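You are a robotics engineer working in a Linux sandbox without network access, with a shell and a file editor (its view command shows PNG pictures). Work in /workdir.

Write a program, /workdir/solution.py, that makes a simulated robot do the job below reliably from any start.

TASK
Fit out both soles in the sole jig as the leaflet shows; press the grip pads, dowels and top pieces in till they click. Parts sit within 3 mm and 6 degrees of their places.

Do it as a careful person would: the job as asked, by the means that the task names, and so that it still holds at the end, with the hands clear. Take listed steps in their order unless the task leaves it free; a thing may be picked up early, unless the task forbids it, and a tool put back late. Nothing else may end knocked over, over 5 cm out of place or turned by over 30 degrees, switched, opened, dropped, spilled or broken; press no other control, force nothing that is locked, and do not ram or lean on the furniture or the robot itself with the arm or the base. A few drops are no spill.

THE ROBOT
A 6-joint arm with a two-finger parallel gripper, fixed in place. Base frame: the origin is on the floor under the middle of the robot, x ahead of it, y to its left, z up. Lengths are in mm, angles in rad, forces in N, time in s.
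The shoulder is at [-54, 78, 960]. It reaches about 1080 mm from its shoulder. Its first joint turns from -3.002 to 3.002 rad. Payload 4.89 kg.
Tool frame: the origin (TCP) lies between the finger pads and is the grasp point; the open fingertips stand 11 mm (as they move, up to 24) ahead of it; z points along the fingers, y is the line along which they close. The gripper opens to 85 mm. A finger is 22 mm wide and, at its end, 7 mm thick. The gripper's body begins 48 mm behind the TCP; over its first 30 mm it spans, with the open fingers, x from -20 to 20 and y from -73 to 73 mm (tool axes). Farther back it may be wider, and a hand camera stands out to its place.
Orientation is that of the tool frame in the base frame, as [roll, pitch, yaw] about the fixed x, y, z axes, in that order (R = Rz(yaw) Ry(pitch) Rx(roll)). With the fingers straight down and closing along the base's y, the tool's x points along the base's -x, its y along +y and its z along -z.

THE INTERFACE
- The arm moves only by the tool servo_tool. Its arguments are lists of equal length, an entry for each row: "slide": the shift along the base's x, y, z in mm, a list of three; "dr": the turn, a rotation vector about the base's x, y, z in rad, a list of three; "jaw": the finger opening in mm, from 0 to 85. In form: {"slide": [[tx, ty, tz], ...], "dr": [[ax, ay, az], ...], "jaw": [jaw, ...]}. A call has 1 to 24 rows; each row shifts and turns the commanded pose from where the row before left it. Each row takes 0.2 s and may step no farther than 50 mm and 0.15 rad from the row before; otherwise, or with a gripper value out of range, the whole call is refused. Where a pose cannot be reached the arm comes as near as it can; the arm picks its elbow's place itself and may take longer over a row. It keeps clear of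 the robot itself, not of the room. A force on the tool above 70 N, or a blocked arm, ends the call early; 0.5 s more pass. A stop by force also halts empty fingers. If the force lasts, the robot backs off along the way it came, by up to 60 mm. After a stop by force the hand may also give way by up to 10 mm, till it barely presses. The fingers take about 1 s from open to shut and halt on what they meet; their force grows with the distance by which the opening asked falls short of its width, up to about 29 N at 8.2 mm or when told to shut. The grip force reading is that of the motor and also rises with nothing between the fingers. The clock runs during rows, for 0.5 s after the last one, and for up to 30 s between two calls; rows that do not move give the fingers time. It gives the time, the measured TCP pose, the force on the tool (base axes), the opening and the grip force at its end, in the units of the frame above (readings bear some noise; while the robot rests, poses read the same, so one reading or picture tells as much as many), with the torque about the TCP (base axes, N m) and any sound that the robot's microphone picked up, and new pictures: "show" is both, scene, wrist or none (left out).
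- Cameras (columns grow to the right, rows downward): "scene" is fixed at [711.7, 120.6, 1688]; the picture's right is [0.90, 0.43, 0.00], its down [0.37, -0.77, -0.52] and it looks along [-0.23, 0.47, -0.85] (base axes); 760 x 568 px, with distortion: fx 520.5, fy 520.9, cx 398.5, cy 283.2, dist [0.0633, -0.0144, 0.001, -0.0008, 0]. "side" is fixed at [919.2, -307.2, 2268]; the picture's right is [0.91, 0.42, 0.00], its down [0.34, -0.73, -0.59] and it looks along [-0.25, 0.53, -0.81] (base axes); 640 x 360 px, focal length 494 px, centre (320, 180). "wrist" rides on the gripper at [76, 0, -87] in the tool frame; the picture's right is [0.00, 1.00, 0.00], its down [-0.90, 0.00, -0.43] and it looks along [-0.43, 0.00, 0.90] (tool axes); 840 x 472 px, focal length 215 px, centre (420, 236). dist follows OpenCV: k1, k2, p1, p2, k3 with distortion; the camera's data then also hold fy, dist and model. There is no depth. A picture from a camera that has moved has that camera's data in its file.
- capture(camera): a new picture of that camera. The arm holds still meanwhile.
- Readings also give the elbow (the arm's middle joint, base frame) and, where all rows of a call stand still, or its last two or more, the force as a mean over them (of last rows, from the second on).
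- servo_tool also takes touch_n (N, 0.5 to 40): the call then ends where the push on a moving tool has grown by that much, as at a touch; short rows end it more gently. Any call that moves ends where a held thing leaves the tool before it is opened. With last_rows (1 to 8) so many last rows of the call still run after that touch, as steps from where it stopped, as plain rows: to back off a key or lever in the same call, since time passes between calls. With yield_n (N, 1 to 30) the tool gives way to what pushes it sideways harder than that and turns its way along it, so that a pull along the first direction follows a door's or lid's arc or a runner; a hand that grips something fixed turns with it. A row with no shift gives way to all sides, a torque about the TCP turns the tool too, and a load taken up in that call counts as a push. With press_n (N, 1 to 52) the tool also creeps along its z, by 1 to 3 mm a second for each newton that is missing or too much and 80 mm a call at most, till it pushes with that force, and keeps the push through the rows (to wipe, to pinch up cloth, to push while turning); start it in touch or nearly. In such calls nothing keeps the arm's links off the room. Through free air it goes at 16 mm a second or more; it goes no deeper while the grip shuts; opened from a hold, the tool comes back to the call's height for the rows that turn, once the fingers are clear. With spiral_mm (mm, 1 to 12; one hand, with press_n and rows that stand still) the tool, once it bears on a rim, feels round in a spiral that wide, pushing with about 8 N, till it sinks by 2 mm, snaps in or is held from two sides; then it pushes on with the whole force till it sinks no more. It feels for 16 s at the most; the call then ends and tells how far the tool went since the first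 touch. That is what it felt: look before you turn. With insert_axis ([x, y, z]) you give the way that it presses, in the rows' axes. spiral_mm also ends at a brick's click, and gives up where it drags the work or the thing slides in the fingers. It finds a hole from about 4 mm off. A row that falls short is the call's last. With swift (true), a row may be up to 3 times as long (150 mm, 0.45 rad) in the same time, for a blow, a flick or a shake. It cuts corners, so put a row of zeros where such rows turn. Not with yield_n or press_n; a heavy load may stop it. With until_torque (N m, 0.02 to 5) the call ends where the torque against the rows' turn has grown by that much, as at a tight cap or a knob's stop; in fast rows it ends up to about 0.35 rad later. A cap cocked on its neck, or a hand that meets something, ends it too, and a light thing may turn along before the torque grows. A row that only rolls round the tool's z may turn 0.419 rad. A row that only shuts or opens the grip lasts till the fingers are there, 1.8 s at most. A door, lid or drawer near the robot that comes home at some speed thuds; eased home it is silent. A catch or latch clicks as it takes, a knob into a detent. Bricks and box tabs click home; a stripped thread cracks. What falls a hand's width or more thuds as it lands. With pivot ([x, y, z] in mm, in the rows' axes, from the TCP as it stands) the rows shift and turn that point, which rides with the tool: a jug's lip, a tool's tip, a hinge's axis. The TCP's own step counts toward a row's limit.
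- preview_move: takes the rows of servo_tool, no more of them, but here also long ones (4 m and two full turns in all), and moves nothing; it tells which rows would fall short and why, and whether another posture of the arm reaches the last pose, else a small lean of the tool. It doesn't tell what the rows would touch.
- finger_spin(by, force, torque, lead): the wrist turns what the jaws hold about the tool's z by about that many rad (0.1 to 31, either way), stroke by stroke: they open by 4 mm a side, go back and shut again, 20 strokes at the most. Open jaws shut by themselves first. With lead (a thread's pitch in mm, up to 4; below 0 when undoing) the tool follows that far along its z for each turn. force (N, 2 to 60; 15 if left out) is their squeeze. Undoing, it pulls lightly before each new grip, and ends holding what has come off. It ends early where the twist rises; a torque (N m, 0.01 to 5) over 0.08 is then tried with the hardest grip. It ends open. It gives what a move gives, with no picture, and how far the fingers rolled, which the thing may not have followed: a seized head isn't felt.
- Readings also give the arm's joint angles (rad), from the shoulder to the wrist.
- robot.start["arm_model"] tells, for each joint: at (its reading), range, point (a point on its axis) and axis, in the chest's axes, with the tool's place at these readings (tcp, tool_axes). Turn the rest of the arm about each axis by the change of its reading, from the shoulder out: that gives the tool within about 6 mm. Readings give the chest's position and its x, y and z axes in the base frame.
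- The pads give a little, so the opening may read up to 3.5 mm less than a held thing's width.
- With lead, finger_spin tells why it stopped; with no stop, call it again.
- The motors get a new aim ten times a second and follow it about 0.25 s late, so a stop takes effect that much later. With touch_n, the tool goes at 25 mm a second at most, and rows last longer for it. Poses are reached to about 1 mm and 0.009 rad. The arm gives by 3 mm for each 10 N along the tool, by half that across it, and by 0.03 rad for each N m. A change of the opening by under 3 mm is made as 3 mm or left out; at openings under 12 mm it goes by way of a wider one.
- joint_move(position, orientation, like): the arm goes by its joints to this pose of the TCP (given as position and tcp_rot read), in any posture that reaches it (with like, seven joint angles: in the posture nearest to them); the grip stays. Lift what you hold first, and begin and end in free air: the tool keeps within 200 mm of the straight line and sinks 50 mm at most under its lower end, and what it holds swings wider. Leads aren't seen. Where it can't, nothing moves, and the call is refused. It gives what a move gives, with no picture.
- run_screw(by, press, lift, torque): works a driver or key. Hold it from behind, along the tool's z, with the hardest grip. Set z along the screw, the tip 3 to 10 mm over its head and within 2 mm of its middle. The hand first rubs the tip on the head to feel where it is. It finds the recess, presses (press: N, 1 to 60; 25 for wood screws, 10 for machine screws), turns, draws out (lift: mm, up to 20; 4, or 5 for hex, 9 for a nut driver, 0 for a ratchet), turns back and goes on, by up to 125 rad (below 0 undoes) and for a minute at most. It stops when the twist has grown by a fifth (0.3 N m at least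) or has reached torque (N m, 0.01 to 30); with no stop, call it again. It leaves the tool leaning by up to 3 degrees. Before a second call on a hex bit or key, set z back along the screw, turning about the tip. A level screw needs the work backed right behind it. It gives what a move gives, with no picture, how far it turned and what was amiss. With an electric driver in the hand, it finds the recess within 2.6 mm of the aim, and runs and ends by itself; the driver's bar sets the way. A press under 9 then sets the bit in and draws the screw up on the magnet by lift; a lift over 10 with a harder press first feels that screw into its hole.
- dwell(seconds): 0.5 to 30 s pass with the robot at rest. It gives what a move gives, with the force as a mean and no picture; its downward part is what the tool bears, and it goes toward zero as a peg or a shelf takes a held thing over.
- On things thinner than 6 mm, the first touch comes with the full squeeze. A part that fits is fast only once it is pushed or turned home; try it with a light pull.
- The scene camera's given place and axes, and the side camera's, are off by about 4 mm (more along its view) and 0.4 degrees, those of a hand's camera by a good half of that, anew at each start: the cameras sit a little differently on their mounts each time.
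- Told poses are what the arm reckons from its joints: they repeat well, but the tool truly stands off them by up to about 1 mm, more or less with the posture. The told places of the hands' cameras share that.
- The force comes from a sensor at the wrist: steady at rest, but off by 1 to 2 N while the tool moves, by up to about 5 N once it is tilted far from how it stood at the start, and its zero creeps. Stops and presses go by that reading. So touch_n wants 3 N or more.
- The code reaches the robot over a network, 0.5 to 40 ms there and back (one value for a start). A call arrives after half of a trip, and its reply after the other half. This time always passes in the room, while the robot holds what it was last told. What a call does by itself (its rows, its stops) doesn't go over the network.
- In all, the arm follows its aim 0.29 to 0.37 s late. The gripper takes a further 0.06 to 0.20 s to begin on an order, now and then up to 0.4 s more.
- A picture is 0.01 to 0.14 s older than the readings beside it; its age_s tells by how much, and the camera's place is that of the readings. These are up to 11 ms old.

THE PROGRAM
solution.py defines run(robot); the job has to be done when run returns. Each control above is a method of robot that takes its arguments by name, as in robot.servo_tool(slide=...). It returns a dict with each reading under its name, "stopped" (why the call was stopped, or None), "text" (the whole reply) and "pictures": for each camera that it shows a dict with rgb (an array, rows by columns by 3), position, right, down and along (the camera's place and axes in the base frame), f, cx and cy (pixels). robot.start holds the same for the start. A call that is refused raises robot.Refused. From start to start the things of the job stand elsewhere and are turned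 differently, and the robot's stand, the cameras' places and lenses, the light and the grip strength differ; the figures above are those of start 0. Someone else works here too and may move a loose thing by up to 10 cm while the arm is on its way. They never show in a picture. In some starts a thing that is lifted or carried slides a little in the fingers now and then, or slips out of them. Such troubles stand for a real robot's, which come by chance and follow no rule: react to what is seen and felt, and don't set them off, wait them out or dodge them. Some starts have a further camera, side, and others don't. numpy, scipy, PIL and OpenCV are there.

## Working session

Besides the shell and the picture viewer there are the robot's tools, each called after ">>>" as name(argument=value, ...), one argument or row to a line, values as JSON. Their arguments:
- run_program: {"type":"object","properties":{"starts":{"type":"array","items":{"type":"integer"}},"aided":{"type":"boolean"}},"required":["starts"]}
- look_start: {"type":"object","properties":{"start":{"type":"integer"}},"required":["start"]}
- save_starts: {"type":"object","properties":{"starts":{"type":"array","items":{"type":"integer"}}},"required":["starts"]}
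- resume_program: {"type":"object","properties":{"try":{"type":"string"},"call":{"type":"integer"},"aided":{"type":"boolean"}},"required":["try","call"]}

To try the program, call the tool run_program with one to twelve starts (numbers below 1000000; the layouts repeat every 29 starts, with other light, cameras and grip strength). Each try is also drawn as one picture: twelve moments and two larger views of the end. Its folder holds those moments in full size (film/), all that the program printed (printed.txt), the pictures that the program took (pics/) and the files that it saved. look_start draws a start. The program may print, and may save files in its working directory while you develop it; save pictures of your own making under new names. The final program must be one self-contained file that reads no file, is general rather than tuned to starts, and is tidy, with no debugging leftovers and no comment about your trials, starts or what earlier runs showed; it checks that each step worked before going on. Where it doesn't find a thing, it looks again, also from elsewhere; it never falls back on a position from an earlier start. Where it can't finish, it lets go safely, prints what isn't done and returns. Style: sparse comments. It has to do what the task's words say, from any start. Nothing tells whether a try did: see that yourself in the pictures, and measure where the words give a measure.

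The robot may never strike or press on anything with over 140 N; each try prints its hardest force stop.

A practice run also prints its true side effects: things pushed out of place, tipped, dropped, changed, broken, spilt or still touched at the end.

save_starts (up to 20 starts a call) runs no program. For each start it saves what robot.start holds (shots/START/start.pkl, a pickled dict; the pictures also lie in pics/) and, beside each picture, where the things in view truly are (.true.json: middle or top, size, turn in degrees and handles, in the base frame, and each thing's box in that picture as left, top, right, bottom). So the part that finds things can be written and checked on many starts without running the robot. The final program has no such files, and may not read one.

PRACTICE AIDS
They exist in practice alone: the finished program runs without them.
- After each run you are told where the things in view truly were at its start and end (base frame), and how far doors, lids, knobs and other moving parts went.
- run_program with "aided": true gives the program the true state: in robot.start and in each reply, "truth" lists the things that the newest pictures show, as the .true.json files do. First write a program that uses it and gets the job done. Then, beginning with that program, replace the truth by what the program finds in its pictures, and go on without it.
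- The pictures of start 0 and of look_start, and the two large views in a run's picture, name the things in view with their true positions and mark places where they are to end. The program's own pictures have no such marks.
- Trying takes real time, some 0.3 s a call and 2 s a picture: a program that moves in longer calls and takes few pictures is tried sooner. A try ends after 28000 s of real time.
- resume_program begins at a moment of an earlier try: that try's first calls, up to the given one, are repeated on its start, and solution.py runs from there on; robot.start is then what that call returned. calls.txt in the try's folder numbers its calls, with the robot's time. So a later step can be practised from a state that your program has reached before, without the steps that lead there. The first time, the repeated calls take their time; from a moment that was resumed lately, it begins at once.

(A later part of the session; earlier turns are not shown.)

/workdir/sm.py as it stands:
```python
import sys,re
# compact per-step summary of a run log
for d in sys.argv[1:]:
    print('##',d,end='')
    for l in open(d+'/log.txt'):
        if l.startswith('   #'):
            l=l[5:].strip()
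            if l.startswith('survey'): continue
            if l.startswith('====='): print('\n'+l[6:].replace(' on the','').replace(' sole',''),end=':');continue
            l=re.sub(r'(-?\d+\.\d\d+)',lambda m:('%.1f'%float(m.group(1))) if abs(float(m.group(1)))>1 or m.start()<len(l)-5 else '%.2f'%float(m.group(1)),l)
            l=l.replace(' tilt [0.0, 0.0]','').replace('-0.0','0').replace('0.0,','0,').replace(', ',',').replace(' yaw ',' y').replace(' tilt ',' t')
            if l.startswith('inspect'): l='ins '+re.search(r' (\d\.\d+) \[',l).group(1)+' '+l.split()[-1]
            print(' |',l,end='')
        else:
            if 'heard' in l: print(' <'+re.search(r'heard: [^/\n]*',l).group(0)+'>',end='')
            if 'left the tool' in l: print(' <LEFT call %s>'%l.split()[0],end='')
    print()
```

```bash
cd /workdir; python3 sm.py $(ls -d runs/* | tail -1) | cut -c1-520
```

```text
## runs/012_start2 | jig [443.5,662.5,763.4] y45.0 1.0 level 773.4 mount [ 0.9 -0.9 -1.4] [-3.9 -3.0  3.8] [243.8 240.0 236.9]
left: | ins 0.8 1.0 | pregrasp [0,-0.1,0.0] y0.1 1.0 | hold [ 0.6  0.2 -0.2] | held [-0.6,0.5,0.0] y0.0 0.99 | loose [-0.6,0.4,-0.2] y0.0 t[0.1,-0.1] 0.99 | err [-0.1,1.0,10.7] y0.0 t[-0.3,0.0] | err [-0.1,0.3,0.1] y0.0 t[-0.3,0.0] | check 0.8 [0.1,0.3,-0.3] y0.0 0.98
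right: | ins 0.8 1.0 | pregrasp [-0.2,-0.1,0.0] y-0.1 1.0 | hold [-0.8 -0.3 -0.5] | held [0.2,0.2,0.0] y0 0.97 | loose [0.2,0.2,0.2] y0 t[0.2,0.3] 0.99 | err [-0.5,0,11.1] y0.3 t[-0.1,-0.1] | err [-0.6,0.1,-0.1] y0.3 t[-0.2,0.05] | check 0.8 [-0.6,-0.2,-0.3] y0.4 0.99
grip pad left: | ins 0.9 1.0 | pregrasp [0,-0.6,0.0] y-0.2 1.0 | hold [ 0.1  0.0 -1.4] <LEFT call 64> | TROUBLE a move was stopped | hunt [(0.9,[133.0,-404.0]),(0.8,[126.0,-259.0]),(0.2,[246.0,-36.0]),(0.1,[247.0,-319.0]),(0.1,[128.0,-299.0]),(0.1,[144.0,-443.0])] | examine grip pad [0.8,0.8,0.8] [713.8 567.9 758.8] [709.9,568.9,767.5] y140.6 t[-14.9,7.1] 1.0 in jig [ 122.4 -254.5    4.2] | hold [-0.7   0.4 -0.4] <LEFT call 82> | TROUBLE a move was stopped | hunt [(0.9,[134.0,-403.0]),(0.8,[127.0,-251.0]),(0.2,[243
grip pad right: | ins 0.7 0.83 | pregrasp [-0.5,-0.4,0.0] y0.1 1.0 | hold [-0.2  0.5  -1.0] | held [-1.3,-0.7,0.0] y0.4 t[0,0.0] 0.73 | loose [-0.2,-0.8,1.3] y-0.8 t[-0.2,1.6] 1.0 | err [0.6,-0.1,9.2] y-0.3 t[0.2,0.13] | err [0.4,-0.3,2.2] y-0.3 t[0.2,0.13] <heard: snap > | err [-0.1,-0.4,0.3] y-0.3 t[0.5,0.53] | sole [0.4,0.5,0.0] y0.1 0.99 | check 0.8 [0.3,0.6,0.9] y0.5 0.96
dowel left: | ins 0.4 1.0 | pregrasp [0.4,-0.2,0.0] y0 1.0 | hold [-0.4  0.3 -0.2] | held [0.2,0.6,0] y0 0.75 | err [0.1,0.2,10.1] y-0.3 t[-0.1,0.18] | err [-0.1,-0.1,5.4] y-0.3 t[-0.1,0.18] <heard: snap> | err [0.6,-0.2,-1.0] y-0.3 t[-0.1,0.18] | sole [-0.5,-0.4,0.0] y0.0 0.99
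dowel left: | ins 0.4 1.0 | pregrasp [0,0,0.0] y0 1.0 | hold [-0.2  0.2 -0.1] | held [0.2,0.5,0.0] y0 0.79 | err [0.1,-0.1,9.8] y-0.1 t[0,0.0] | err [-0.2,-0.2,5.2] y-0.1 t[0,0.0] <heard: snap> | err [1.3,-0.3,-1.3] y-0.1 t[-0.1,0.0] | sole [-0.5,0,0.0] y0.0 0.95
dowel right: | ins 0.4 1.0 | pregrasp [0.1,-0.1,0.0] y0 1.0 | hold [-0.1  0.2 -0.1] | held [0.1,0.5,0.0] y0.0 t[0,0] 0.92 | err [0.1,0.2,9.8] y0.1 t[-0.1,0.11] | err [0.4,0.4,5.0] y0.1 t[-0.1,0.11] <heard: snap> | err [0.9,-0.1,-1.3] y0.1 t[-0.2,0] | sole [-0.6,-0.1,0.0] y-0.1 0.99
dowel right: | ins 0.4 1.0 | pregrasp [0.3,0,0.0] y0 1.0 | hold [-0.1   0.1  0.17] | held [0.3,0.1,0.0] y0 t[0,0] 1.0 | err [0.1,0.4,9.7] y0.2 t[0.1,-0.2] | err [0.4,0.2,5.4] y0.2 t[0.1,-0.2] <heard: snap> | err [1.1,-0.1,-0.9] y0.2 t[0.1,-0.2] | sole [0.1,-0.1,0.0] y-0.1 0.96
dark lift left: | ins 0.8 0.96 | pregrasp [-0.1,-0.3,0.0] y-0.1 0.99 | hold [-0.1 -0.1 -0.5] | held [0,0.1,0.0] y0.2 0.95 | loose [0.3,0.1,-0.4] y0.2 t[-0.1,0] 0.95 | err [-0.3,-0.3,25.0] y0.2 t[0.1,0.29] | err [-0.1,-0.3,-0.1] y0.2 t[0.1,0.29] | check 0.6 [0.1,-0.1,-0.5] y0.3 0.78
dark lift right: | ins 0.7 0.99 | pregrasp [-0.2,-0.1,0.0] y0.1 0.98 | hold [ 0.1  0.1 -0.5] | held [-0.1,0.4,0.0] y0.1 t[0,0] 0.93 | loose [0.2,0.4,-0.4] y0.1 t[-0.6,-0.4] 0.94 | err [0.2,0,24.8] y-0.2 t[-0.1,-0.3] | err [0.6,-0.1,-0.1] y-0.2 t[0,-0.3] | check 0.6 [0.8,-0.3,-0.4] y-0.3 0.76
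pale lift left: | ins 0.9 0.98 | pregrasp [0.2,0.2,0.0] y-0.1 1.0 | hold [-0.1  0.4  0.53] | held [0,0.6,0.0] y0.4 t[0,0] 0.93 | loose [-0.2,0.7,0.2] y0.4 t[-0.3,1.0] 0.97 | err [0.4,-0.2,19.2] y-0.1 t[0.1,-0.2] | err [0.3,0.2,0.1] y-0.1 t[0.1,-0.2] | check 0.8 [0.5,0.2,-0.5] y0.4 0.93
pale lift right: | ins 0.8 1.0 | pregrasp [0,-0.3,0.0] y-0.1 1.0 | hold [0.3 0.4 0.03] | held [-0.3,0.6,0.0] y0.5 t[0,0] 0.96 | loose [-0.4,0.7,0] y0.5 t[-0.2,0.4] 0.96 | err [0.2,0.3,19.1] y-0.1 t[-0.3,-0.1] | err [0.5,0.3,0.1] y-0.1 t[-0.3,-0.1] | check 0.8 [0.9,0.2,-0.6] y0.3 0.92
tan lift left: | ins 0.8 0.99 | pregrasp [-0.2,-0.2,0.0] y-0.1 1.0 | hold [-0.1 0 -0.3] | held [-0.1,0.1,0] y0.2 t[0,0] 0.95 | loose [0.1,0.1,-0.4] y0.2 t[-0.5,-0.3] 0.96 | err [0.4,0.5,12.9] y0.1 t[0.1,0.06] | err [0.1,0.6,0.0] y0.1 t[0.1,0.06] | check 0.8 [0.4,0.6,-0.9] y0.2 0.95
tan lift right: | ins 0.8 1.0 | pregrasp [0.3,0.1,0.0] y-0.1 0.99 | hold [ 0.3  0.4 -0.9] <LEFT call 306> | TROUBLE a move was stopped | hunt [(0.5,[28.0,-280.0]),(0.1,[97.0,-69.0]),(0.1,[-8.0,-57.0]),(0.1,[102.0,-311.0]),(0.1,[-73.0,100.0]),(0.1,[3.0,74.0])] | examine tan lift [0.7,0.6,0.7] [650.9 483.1  773.8] [652.4,483.1,771.1] y47.8 t[23.0,-5.4] 1.0 in jig [  21.0 -274.6    7.7] | hold [-0.8  0.6   0.4 ] | held [0,0.6,0.0] y1.1 t[0,0.0] 0.95 | loose [0.1,0.6,-0.2] y1.2 t[-0.2,-0.6] 0.95 | err [0.5,0.2,12.8] y0
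top piece left: | ins 0.8 1.0 | pregrasp [-0.3,0,0.0] y0.3 1.0 | hold [-0.7 -0.3  -0.5] | held [-0.3,0.1,0.0] y-0.3 t[0,0] 0.82 | loose [0.5,0,-1.5] y-0.2 t[-0.9,0.6] 0.95 | err [0.1,0.6,6.5] y-0.3 t[-0.2,0.28] | err [0.2,0.3,-0.3] y-0.3 t[-0.3,0.17] <heard: snap > | err [0.7,0.3,-1.9] y-0.3 t[-0.5,0.4] | sole [-0.2,-0.2,0.0] y0 0.99 | check 0.8 [0,-0.1,-0.7] y0.0 0.95
top piece right: | ins 0.7 0.99 | pregrasp [0.1,0.1,0.0] y-0.1 0.99 | hold [-0.1 -0.4  0.05] | held [0.1,0,0.0] y0 0.9 | loose [0.2,0,-0.5] y-0.2 t[-0.6,0.6] 0.93 | err [0.5,-0.2,7.3] y0.2 t[0,-0.1] | err [0.6,-0.5,0.9] y0.2 t[0,-0.1] <heard: snap > | err [0.8,-0.1,-0.7] y0.3 t[-0.7,0] | sole [-0.2,-0.1,0.0] y0.2 1.0 | check 0.8 [0.1,-0.3,-0.8] y0.2 0.96
```

```bash
cd /workdir; ls; wc -l src/*.py; cat mk.sh; cat src/a_geom.py src/b_shapes.py
```

```text
an.py
ba.py
blocks.npy
col.py
dev.py
he_cam.npy
he_tcp.npy
lg.sh
mk.sh
mont.py
mv.py
off.py
pics
q.py
q2.py
runs
sh2.py
sh3.py
sh4.py
sh5.py
shapes.py
shots
sm.py
sole.npy
solution.py
src
start0
t1.py
tr.py
v
   96 src/a_geom.py
  140 src/b_shapes.py
  225 src/c_vision.py
  120 src/d_hand.py
  547 src/e_job.py
   25 src/log.py
   34 src/x1.py
    8 src/x2.py
   47 src/x3.py
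   28 src/x_base.py
 1270 total
cd /workdir/src; cat a_geom.py b_shapes.py c_vision.py d_hand.py "$@" > ../solution.py
"""Fit out two shoe soles in the sole jig: soles, grip pads, dowels, three heel lifts, top pieces.

Poses are 4x4 matrices in the base frame (mm). A part's frame lies in the middle of its
top face, x towards the toe. The jig's frame lies on top of its blue rests.
"""
import copy
import itertools
import re

import cv2
import numpy as np
from scipy.interpolate import PchipInterpolator
from scipy.spatial.transform import Rotation as Rot

UP = np.array([0.0, 0.0, 1.0])


class Trouble(Exception):
    """A step did not work and may be tried again."""


class GiveUp(Exception):
    """The job cannot be finished."""


# ---------------------------------------------------------------- geometry

def pose(p=(0, 0, 0), turn=(0, 0, 0)):
    T = np.eye(4)
    T[:3, :3] = Rot.from_rotvec(turn).as_matrix()
    T[:3, 3] = p
    return T


def flat(x=0.0, y=0.0, z=0.0, yaw=0.0):
    return pose((x, y, z), (0, 0, yaw))


def apply(T, points):
    return np.asarray(points, float) @ T[:3, :3].T + T[:3, 3]


def inv(T):
    return np.linalg.inv(T)


def yaw_of(T):
    return float(np.arctan2(T[1, 0], T[0, 0]))


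def tilt_of(T):
    return float(np.arccos(np.clip(T[2, 2], -1, 1)))


def wrap(angle):
    return (angle + np.pi) % (2 * np.pi) - np.pi


def shifted(T, d):
    return pose(d) @ T


def at_height(T, z):
    return shifted(T, UP * (z - T[2, 3]))


def unit(v):
    return v / np.maximum(np.linalg.norm(v, axis=-1, keepdims=True), 1e-9)


def hand_down(p, yaw, pitch=0.0):
    """Tool pose with the fingers down, leaning by pitch towards yaw, the camera behind them."""
    return flat(*p, yaw) @ pose(turn=(0, np.pi - pitch, 0))


def heading(tool):
    return float(np.arctan2(-tool[0, 1], tool[1, 1]))


def robust_solve(residuals, sigma, scale=0.35):
    """Gauss-Newton with Cauchy weights; sigma is each unknown's prior spread (0: fixed)."""
    sigma = np.asarray(sigma, float)
    free = np.flatnonzero(sigma)
    x = np.zeros(len(sigma))
    r0 = residuals(x)
    steps = np.eye(len(sigma))[free] * 1e-4
    J = np.stack([(residuals(s) - r0) / 1e-4 for s in steps], axis=1)
    r = r0
    for width in (6, 4, 2, 1.5, 1, 1, 1, 1):
        w = 1 / (1 + (r / (scale * width)) ** 2)
        H = (J.T * w) @ J + np.diag(1 / sigma[free] ** 2)
        x[free] = -np.linalg.solve(H, (J.T * w) @ r0)
        r = r0 + J @ x[free]
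    return x, r


# ---------------------------------------------------------------- the parts

def circle(x, y, radius, n=20):
    a = np.arange(n) * 2 * np.pi / n
    return np.c_[x + radius * np.cos(a), y + radius * np.sin(a)]


def box(x, y, length, width):
    return np.array([(-1, -1), (1, -1), (1, 1), (-1, 1)]) * (length / 2, width / 2) + (x, y)


def sole_outline(side):
    x = [-122.5, -122, -120, -115, -110, -100, -90, -80, -70, -60, -50, -40, -30, -20, -10, 0,
         10, 20, 30, 40, 50, 60, 70, 80, 90, 100, 110, 115, 120, 122, 122.8]
    width = [0, 9.5, 20.2, 34.6, 42.7, 51.8, 55.4, 56.6, 57.1, 56.5, 54.7, 52.5, 51.4, 52.4, 56.3,
             61.1, 66.6, 73.5, 79.7, 82.4, 81.7, 79.9, 77.6, 72.3, 64.6, 55, 41.7, 32.5, 19.1, 10, 0]
    s = 0.15 - 122.65 * np.cos(np.linspace(0, np.pi, 90))
    half = PchipInterpolator(x, width)(s) / 2
    swing = side * np.interp(s, [-50, -10, 10, 30, 50, 70, 90, 123], [0, 0.15, 0.42, 0.9, 1.7, 2.85, 4.3, 7.15])
    return np.vstack([np.c_[s, swing - half], np.c_[s, swing + half][-2:0:-1]])


def heel_outline(inset):
    half = np.array([(32, 28.25), (20, 28.4), (6.5, 27.9), (0.5, 27.6), (-4.4, 27.2), (-9.1, 26.15),
                     (-13.6, 24.35), (-17.8, 22.25), (-21.8, 19.8), (-25.2, 16.6), (-28, 12.9),
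                     (-30.2, 8.9), (-31.7, 4.6), (-32, 0)]) * (1 - inset / 32, 1 - inset / 28.4)
    return np.vstack([half, half[-2::-1] * (1, -1)])


def edge_points(polygon, spacing):
    """Points along a counter-clockwise polygon, and their outward normals."""
    sides = np.roll(polygon, -1, axis=0) - polygon
    ends = np.cumsum(np.linalg.norm(sides, axis=1))
    n = int(ends[-1] / spacing)
    s = (np.arange(n) + 0.5) * ends[-1] / n
    i = np.searchsorted(ends, s)
    along = unit(sides[i])
    points = polygon[i] + sides[i] - along * (ends[i] - s)[:, None]
    return points, np.c_[along[:, 1], -along[:, 0]]


RGB, HUE = np.eye(3), np.array([[1.0], [0.0], [-1.0]])


class Shape:
    """A flat part. Its colour is log(red/green), log(blue/green) and log brightness against the bench."""

    channels = RGB

    def __init__(self, name, outlines, thick, colour, holes=(), spacing=2.5, bevel=0.0):
        self.name, self.outlines, self.thick, self.bevel = name, outlines, thick, bevel
        self.colour, self.holes = np.array(colour), [circle(*h) for h in holes]
        rims = [edge_points(o, spacing) for o in outlines]
        bores = [edge_points(h, 1.2) for h in self.holes]
        points = np.vstack([p for p, _ in rims + bores])
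        normals = np.vstack([n for _, n in rims] + [-n for _, n in bores])
        self.points = np.c_[points, np.zeros(len(points))]
        self.normals = np.c_[normals, np.zeros(len(points))]
        self.on_rim = np.arange(len(points)) < sum(len(p) for p, _ in rims)
        self.radius = np.linalg.norm(points, axis=1).max()

    def squeezed(self, axis, width):
        """The shape as it is when rubber is pinched to this width along its x (0) or y (1)."""
        scale = np.ones(2)
        scale[axis] = min(1.0, width / np.ptp(self.outlines[0][:, axis]))
        return Shape(self.name, [self.outlines[0] * scale], self.thick, self.colour, bevel=self.bevel)

    def corners(self):
        top = self.points[self.on_rim]
        return np.vstack([top, top - UP * self.thick])

    def contour(self, view, T, radius, walls):
        """Edge points that can be told apart within radius pixels, and their normals in the picture."""
        normals = self.normals @ T[:3, :3].T
        top = apply(T, self.points)
        uv = view.project(top)
        n = unit(view.project(top + 0.2 * np.cross(T[:3, 2], normals)) - uv)[:, ::-1] * (1, -1)
        wall = abs(((view.project(top - T[:3, 2] * self.thick) - uv) * n).sum(axis=1))
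        ray = top - view.camera[:3, 3]
        slant = np.arctan2((ray * normals).sum(axis=1), -ray @ T[:3, 2])[:, None]
        facing = self.on_rim & (slant[:, 0] < 0)
        inset = self.bevel * self.on_rim[:, None] * (self.normals * (1 - np.cos(slant)) + UP * (1 - abs(np.sin(slant))))
        wide = facing & (wall > 3.5) & walls
        use_top = ~facing | (wall < 0.5) | (wide & (radius < 0.6 * wall))
        use_foot = wide | (facing & (radius > 2.5) & walls)
        return (np.vstack([(self.points - inset)[use_top], self.points[use_foot] - UP * self.thick]),
                np.vstack([n[use_top], n[use_foot]]))


class Peg(Shape):
    """A chamfered dowel, of which length stands out of its hole."""

    def __init__(self, length, channels):
        super().__init__("dowel", [circle(0, 0, 4)], length, (0.27, -0.36, -0.3), spacing=1.0)
        self.channels = channels
        rings = [(2.5, 0), (4, -1.5), (4, -min(length, 27.5))] + [(2.5, -29)] * (length == 29)
        self.skin = np.vstack([np.c_[circle(0, 0, r, 48), np.full(48, z)] for r, z in rings])

    def contour(self, view, T, radius, walls):
        uv = view.project(apply(T, self.skin))
        hull = cv2.convexHull(uv.astype(np.float32), returnPoints=False)[:, 0]
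        ends = np.r_[hull, hull[:1]]
        way = np.r_[0, np.cumsum(np.linalg.norm(np.diff(uv[ends], axis=0), axis=1))]
        s = np.arange(0.3, way[-1], 0.7)
        i = np.searchsorted(way, s) - 1
        points = np.stack([np.interp(s, way, c) for c in self.skin[ends].T], axis=1)
        return points, unit(uv[ends[i + 1]] - uv[ends[i]])[:, ::-1] * (1, -1)


HEEL_X, DOWEL_X = -90.5, (-77.5, -103.5)
PAD_X, PAD_Y = 55.7, 2.0
NEST_Y = 65.1
LEFT, RIGHT = 1, -1


def make_sole(name, side):
    holes = [(x, 0, 4.05) for x in DOWEL_X] + [(PAD_X + d, side * PAD_Y, 3.8) for d in (-22, 22)]
    return Shape(name, [sole_outline(side)], 10, (0.31, -0.36, -0.3), holes, 3.5)


def make_lift(name, inset, colour):
    return Shape(name, [heel_outline(inset)], 6, colour, [(-13, 0, 4.6), (13, 0, 4.6)])


SOLES = {LEFT: make_sole("left sole", LEFT), RIGHT: make_sole("right sole", RIGHT)}
PAD = Shape("grip pad", [circle(0, 0, 1, 64) * (40, 25)], 6, (0.76, -0.05, -0.85), bevel=0.7)
DOWEL, RACKED_DOWEL, HELD_DOWEL = Peg(29, HUE), Peg(21, HUE), Peg(29, RGB)
LYING_DOWEL = Shape("dowel", [box(0, 0, 29, 8)], 8, DOWEL.colour)
END_OF_LYING = pose((14.5, 0, -4), (0, np.pi / 2, 0))
DARK = make_lift("dark lift", 0, (0.3, -0.09, -0.97))
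PALE = make_lift("pale lift", 0.45, (0.1, -0.17, 0.0))
TAN = make_lift("tan lift", 0.85, (0.49, -0.5, -0.43))
TOP = Shape("top piece", [heel_outline(1.15)], 9, (0.02, 0.08, -1.15))
JIG = Shape("jig", [box(x, side * y, length, width) for side in (LEFT, RIGHT)
                    for x, y, length, width in ((-87, NEST_Y, 59, 39.8), (55.4, 69.4, 75.2, 46))],
            14, (-0.4, 0.5, -0.8), spacing=4, bevel=2)

NEST_PINS = [(-128, 0), (-82, 33.3), (-82, -33.3), (13, 39.5), (13, -39.5), (90, 41.5), (90, -33)]
BENCH_Z = 740.0
```

```bash
cd /workdir; cat src/c_vision.py src/d_hand.py
```

```text
# ---------------------------------------------------------------- vision

def tip_reach(opening):
    """How far the fingertips stand ahead of the TCP."""
    return float(np.sqrt(57.15 ** 2 - (opening / 2 - 5.4) ** 2) - 33.25)


def block(xs, ys, zs):
    return np.array([(x, y, z) for x in xs for y in ys for z in zs], float)


def gripper_blocks(opening):
    """Corners of the gripper's convex pieces, in the tool frame."""
    half, tip = opening / 2, tip_reach(opening)
    blocks = [block((-38, 38), (-45, 45), (-60, -70))]
    for s in (1, -1):
        blocks += [block((-11, 11), (s * half, s * (half + 7.5)), (tip, tip - 38)),
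                   block((-9, 9), (s * (half + 7), s * (half + 15)), (tip - 14, tip - 40)),
                   np.vstack([block((-19, 19), (s * half, s * (half + 32)), (tip - 38,)),
                              block((-19, 19), (s * 6, s * 75), (-68,))])]
    return blocks


class View:
    """A picture with its camera's pose."""

    def __init__(self, picture, camera=None):
        self.image = picture["rgb"].astype(np.float32)
        self.focal = np.array([picture["f"], picture.get("fy", picture["f"])])
        self.centre = np.array([picture["cx"], picture["cy"]])
        self.dist = picture.get("dist")
        if camera is None:
            camera = pose(picture["position"])
            camera[:3, :3] = np.c_[picture["right"], picture["down"], picture["along"]]
        self.camera = camera
        self.clear = np.zeros(self.image.shape[:2], np.uint8)
        self.clear[4:-4, 4:-4] = 1

    def project(self, points, camera=None):
        camera = self.camera if camera is None else camera
        q = (points - camera[:3, 3]) @ camera[:3, :3]
        xy = np.clip(q[..., :2] / np.maximum(q[..., 2:], 1.0), -8, 8)
        if self.dist is not None:
            k1, k2, p1, p2, k3 = self.dist
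            x, y = xy[..., 0], xy[..., 1]
            r2 = np.minimum(x * x + y * y, 1.5)
            gain = 1 + k1 * r2 + k2 * r2 ** 2 + k3 * r2 ** 3
            xy = np.stack([x * gain + 2 * p1 * x * y + p2 * (r2 + 2 * x * x),
                           y * gain + 2 * p2 * x * y + p1 * (r2 + 2 * y * y)], axis=-1)
        return xy * self.focal + self.centre

    def hide(self, points, margin=3):
        hull = cv2.convexHull(np.round(self.project(points)).astype(np.int32))
        cv2.fillConvexPoly(self.clear, hull, 0)
        cv2.polylines(self.clear, [hull], True, 0, 2 * margin)

    def hide_gripper(self, tool, opening):
        for corners in gripper_blocks(opening):
            self.hide(apply(tool, corners), 2)

    def without(self, things):
        """The same view with these (shape, pose) pairs masked out."""
        other = copy.copy(self)
        other.clear = self.clear.copy()
        for shape, T in things:
            other.hide(apply(T, shape.corners()))
        return other

    def sample(self, uv, source=None, mode=cv2.INTER_CUBIC):
        uv = uv.astype(np.float32)
        return cv2.remap(self.image if source is None else source, uv[..., 0], uv[..., 1], mode)

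    def sees(self, uv):
        return self.sample(np.atleast_2d(uv).reshape(-1, uv.shape[-2], 2), self.clear,
                           cv2.INTER_NEAREST).reshape(uv.shape[:-1]) > 0

    def plan(self, plane, half, step):
        """The picture laid on a plane: columns along its x, rows along its y."""
        s = np.arange(-int(half / step), int(half / step) + 1) * step
        x, y = np.meshgrid(s, s)
        uv = self.project(apply(plane, np.stack([x, y, 0 * x], axis=-1)))
        return self.sample(uv, mode=cv2.INTER_LINEAR), self.sees(uv)

    def edges(self, uv, normal, radius, channels):
        """Offset (px) and strength of the best colour edge along each normal."""
        t = np.arange(-radius - 1.5, radius + 1.51, 0.25)
        across = normal[:, ::-1] * (-0.7, 0.7)
        line = uv[:, None] + t[:, None] * normal[:, None]
        profile = sum(self.sample(line + k * across[:, None]) for k in (-1, 0, 1)) @ channels / 3
        slope = np.linalg.norm(profile[:, 4:] - profile[:, :-4], axis=2)
        t = t[2:-2]
        peak = np.zeros(slope.shape, bool)
        peak[:, 1:-1] = (slope[:, 1:-1] >= slope[:, 2:]) & (slope[:, 1:-1] >= slope[:, :-2])
        rated = slope * peak * np.exp(-0.5 * (t / radius) ** 2)
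        best = rated.argmax(axis=1)
        strength = (slope * peak)[np.arange(len(uv)), best]
        w = np.maximum(slope - 0.6 * strength[:, None], 0) * (abs(t - t[best, None]) < 1.3)
        return (w @ t) / np.maximum(w.sum(axis=1), 1e-6), strength


def likeness(rgb, white, colour):
    """From 0 to 1: how well pixels match a part's colour."""
    level = np.log((np.maximum(rgb, 0) + 4) / (white + 4))
    hue = np.stack([level[..., 0] - level[..., 1], level[..., 2] - level[..., 1]], axis=-1)
    size = np.linalg.norm(colour[:2])
    off = hue - colour[:2]
    along = off @ colour[:2] / size
    across = (off ** 2).sum(axis=-1) - along ** 2
    d2 = (along / (0.05 + 0.17 * size)) ** 2 + across / (0.055 + 0.07 * size) ** 2
    d2 += ((level.mean(axis=-1) - colour[2]) / 0.5) ** 2
    return np.exp(-0.25 * d2 ** 2).astype(np.float32)


def stencil(shape, yaw, step):
    """Kernel that averages over a shape and takes off the average over a band round it."""
    band = max(2, round(5 / step))
    n = int(shape.radius / step) + band + 1
    turn = flat(yaw=yaw)[:2, :2]
    inside = np.zeros((2 * n + 1, 2 * n + 1), np.uint8)

    def fill(polygons, value):
        for polygon in polygons:
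            cv2.fillPoly(inside, [np.round((polygon @ turn.T / step + n) * 16).astype(np.int32)], value, shift=4)

    fill(shape.outlines, 1)
    fill(shape.holes, 0)
    around = cv2.dilate(inside, cv2.getStructuringElement(cv2.MORPH_ELLIPSE, (2 * band + 1,) * 2)) - inside
    return (inside / inside.sum() - around / around.sum()).astype(np.float32)


def candidates(view, shape, plane, half, step, yaws, rate, count=1):
    """The best matches of a shape on a plane, as (score, pose), best first."""
    rgb, seen = view.plan(plane, half + shape.radius + 6, step)
    rating = np.where(seen, rate(rgb), 0.3).astype(np.float32)
    scores = np.stack([cv2.filter2D(rating, -1, stencil(shape, yaw, step), borderType=cv2.BORDER_REPLICATE)
                       for yaw in yaws])
    best = scores.max(axis=0)
    middle = len(best) // 2
    y, x = (np.indices(best.shape) - middle) * step
    best[np.maximum(abs(x), abs(y)) > half] = -1
    found = []
    for _ in range(count):
        i = np.unravel_index(best.argmax(), best.shape)
        found.append((float(best[i]), plane @ flat(x[i], y[i], 0, yaws[scores[:, i[0], i[1]].argmax()])))
        best[np.hypot(x - x[i], y - y[i]) < max(12, min(shape.radius, 45))] = -1
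    return found


def match_edges(view, shape, T, radius, walls=True):
    """Pair a shape's visible edges with the picture's: points, pixels, pixel normals, number tried."""
    points, n = shape.contour(view, T, radius, walls)
    uv = view.project(apply(T, points))
    seen = view.sees(uv)
    if not seen.any():
        return points[:0], uv[:0], n[:0], 0
    points, uv, n = points[seen], uv[seen], n[seen]
    offset, strength = view.edges(uv, n, radius, shape.channels)
    good = strength > 5
    return points[good], (uv + offset[:, None] * n)[good], n[good], len(uv)


LYING = (20, 20, 0, 0, 0, 0.3)
LEVEL = (20, 20, 10, 0, 0, 0.3)
LOOSE = (20, 20, 10, 0.2, 0.2, 0.3)


def fit(views, shape, T, sigma=LYING, radii=(4, 3, 2, 1.5, 1.5)):
    """Refine a pose on the pictures' edges. Gives it with the share of edges that agree."""
    share = 0.0
    for radius in radii:
        pairs = [(view, *match_edges(view, shape, T, radius)) for view in views]
        if sum(len(p[1]) for p in pairs) < 8:
            return T, 0.0

        def residuals(x):
            moved = T @ pose(x[:3], x[3:])
            return np.concatenate([((view.project(apply(moved, points)) - uv) * n).sum(axis=1)
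                                   for view, points, uv, n, _ in pairs])

        x, r = robust_solve(residuals, sigma)
        T = T @ pose(x[:3], x[3:])
        share = np.sum(abs(r) < 0.7) / max(sum(p[-1] for p in pairs), 0.3 * len(shape.points))
    return T, float(share)


def triangulate(views, points):
    """Where the lines of sight from each view through its point meet."""
    rays = [unit(p - view.camera[:3, 3]) for view, p in zip(views, points)]
    across = [np.eye(3) - np.outer(ray, ray) for ray in rays]
    return np.linalg.solve(sum(across), sum(a @ p for a, p in zip(across, points)))


def blueness(rgb):
    red, green, blue = np.moveaxis(np.maximum(rgb, 0) + 4, -1, 0)
    return np.clip(np.minimum(np.log(blue / red) - 0.25, np.log(blue / green) - 0.15) / 0.15, 0, 1)


def spot_jig(view):
    """Rough pose of the jig anywhere in reach, with its score."""
    plane = flat(0, 0, BENCH_Z + 22)
    _, T = candidates(view, JIG, plane, 1100, 6, np.radians(np.arange(0, 360, 6)), blueness)[0]
    yaws = np.radians(np.r_[-8:9, 172:189])
    return candidates(view, JIG, T, 40, 2, yaws, blueness)[0]


def calibrate(shots, mount, jig):
    """Camera mount and jig pose that explain the rests' edges in all (view, tool pose) shots."""
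    share = 0.0
    for radius in (6, 4, 3, 2, 1.5, 1.5):
        pairs = []
        for view, tool in shots:
            view.camera = tool @ mount
            pairs.append((view, tool, *match_edges(view, JIG, jig, radius, walls=False)))

        def residuals(x):
            camera, T = mount @ pose(x[:3], x[3:6]), jig @ flat(x[6], x[7], 0, x[8])
            return np.concatenate([((view.project(apply(T, points), tool @ camera) - uv) * n).sum(axis=1)
                                   for view, tool, points, uv, n, _ in pairs])

        x, r = robust_solve(residuals, (3, 3, 3, 0.005, 0.005, 0.005, 20, 20, 0.2), 0.5)
        mount, jig = mount @ pose(x[:3], x[3:6]), jig @ flat(x[6], x[7], 0, x[8])
        share = np.sum(abs(r) < 1) / max(sum(p[-1] for p in pairs), 200)
    return mount, jig, share


# ---------------------------------------------------------------- the arm

class Hand:
    """Moves the tool and keeps the latest readings."""

    def __init__(self, robot):
        self.robot = robot
        self.reply = robot.start
        self.jaw = 85.0
        self.clicks = 0
        model = robot.start["arm_model"]
        joints, side = np.array(model["point"]), np.array(model["axis"][1])

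        def span(v):
            return np.linalg.norm(v - side * (v @ side))

        self.hub = joints[0] + robot.start["chest position"]
        self.length = span(joints[3] - joints[1]) + span(joints[4] - joints[3])
        self.offset = (joints[6] - joints[0]) @ side
        roll_axis = np.array(model["axis"][6])
        self.nose = (model["tcp"] - joints[5]) @ roll_axis
        self.neck = abs((joints[6] - joints[5]) @ np.array(model["axis"][5]))

    @property
    def tool(self):
        T = pose(self.reply["position"])
        T[:3, :3] = Rot.from_euler("xyz", self.reply["tcp_rot"]).as_matrix()
        return T

    @property
    def opening(self):
        return self.reply["gripper_width"]

    @property
    def force(self):
        return np.array(self.reply["ft_force"], float)

    def arm_plane(self, T):
        wrist = T[:3, 3] - self.nose * T[:3, 2] - self.hub
        return wrist, np.arctan2(wrist[1], wrist[0]) - np.arcsin(self.offset / np.hypot(*wrist[:2]))

    def spare_reach(self, T):
        wrist, angle = self.arm_plane(T)
        side = np.array([-np.sin(angle), np.cos(angle), 0])
        return self.length - np.linalg.norm(wrist - self.neck * unit(np.cross(T[:3, 2], side)) - self.offset * side)

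    def within_reach(self, T, spare=6):
        """T, drawn towards the robot as far as is needed."""
        inward = unit((self.hub - T[:3, 3]) * (1, 1, 0))
        for _ in range(200):
            if self.spare_reach(T) >= spare:
                break
            T = shifted(T, 2 * inward)
        return T

    def wrist_turn(self, T):
        """The last joint's angle from the middle of its range."""
        return wrap(heading(T) - self.arm_plane(T)[1])

    def send(self, rows, **options):
        """Run rows of shift and turn. False if the robot stopped on the way."""
        for i in range(0, len(rows), 24):
            part = np.array(rows[i:i + 24])
            self.reply = self.robot.servo_tool(slide=part[:, :3].tolist(), dr=part[:, 3:].tolist(),
                                               jaw=[float(self.jaw)] * len(part), show="none", **options)
            self.clicks += bool(re.search("heard:.*(snap|click)", self.reply["text"]))
            if self.reply["stopped"]:
                return False
        return True

    def rest(self, rows=2, **options):
        return self.send([np.zeros(6)] * rows, **options)

    def go(self, *goals, settle=1):
        """Move through the goals in straight lines."""
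        rows, last = [], self.tool
        for goal in goals:
            slide = goal[:3, 3] - last[:3, 3]
            turn = Rot.from_matrix(goal[:3, :3] @ last[:3, :3].T).as_rotvec()
            n = int(max(np.linalg.norm(slide) / 45, np.linalg.norm(turn) / 0.14)) + 1
            rows += [np.r_[slide, turn] / n] * n
            last = goal
        if not self.send(rows + [np.zeros(6)] * settle):
            raise Trouble("a move was stopped")

    def travel(self, goal, height, settle=2):
        """Move to the goal by way of at least this height."""
        start = self.tool
        z = max(height, start[2, 3], goal[2, 3])
        way = [at_height(start, z), at_height(goal, z)]
        a, b = self.wrist_turn(start), self.wrist_turn(goal)
        if abs(a - b) > 2.5:
            middle = hand_down((way[0][:3, 3] + way[1][:3, 3]) / 2 + UP * 20, heading(start) + (b - a) / 2)
            way.insert(1, middle)
        way = [self.within_reach(T, 2) for T in way]
        if start[2, 3] > z - 2:
            way.pop(0)
        if goal[2, 3] > z - 2:
            way.pop()
        self.go(*way, goal, settle=settle)

    def line_up(self, goal, point=(0, 0, 0)):
        """Take out what is left between a point of the tool and its place at the goal."""
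        for _ in range(3):
            error = apply(goal, point) - apply(self.tool, point)
            if np.hypot(*error[:2]) < 0.55 and abs(error[2]) < 0.8:
                break
            self.send([np.r_[0.8 * error, 0, 0, 0], np.zeros(6)])

    def push(self, shift, force, step=1.5):
        """Shift the tool till it is pushed back with this force. True if it was."""
        n = int(np.linalg.norm(shift) / step) + 1
        return not self.send([np.r_[shift / n, 0, 0, 0]] * n, touch_n=force)

    def grip(self, jaw):
        self.jaw = min(jaw, 85.0)
        self.rest()
        return self.opening
```

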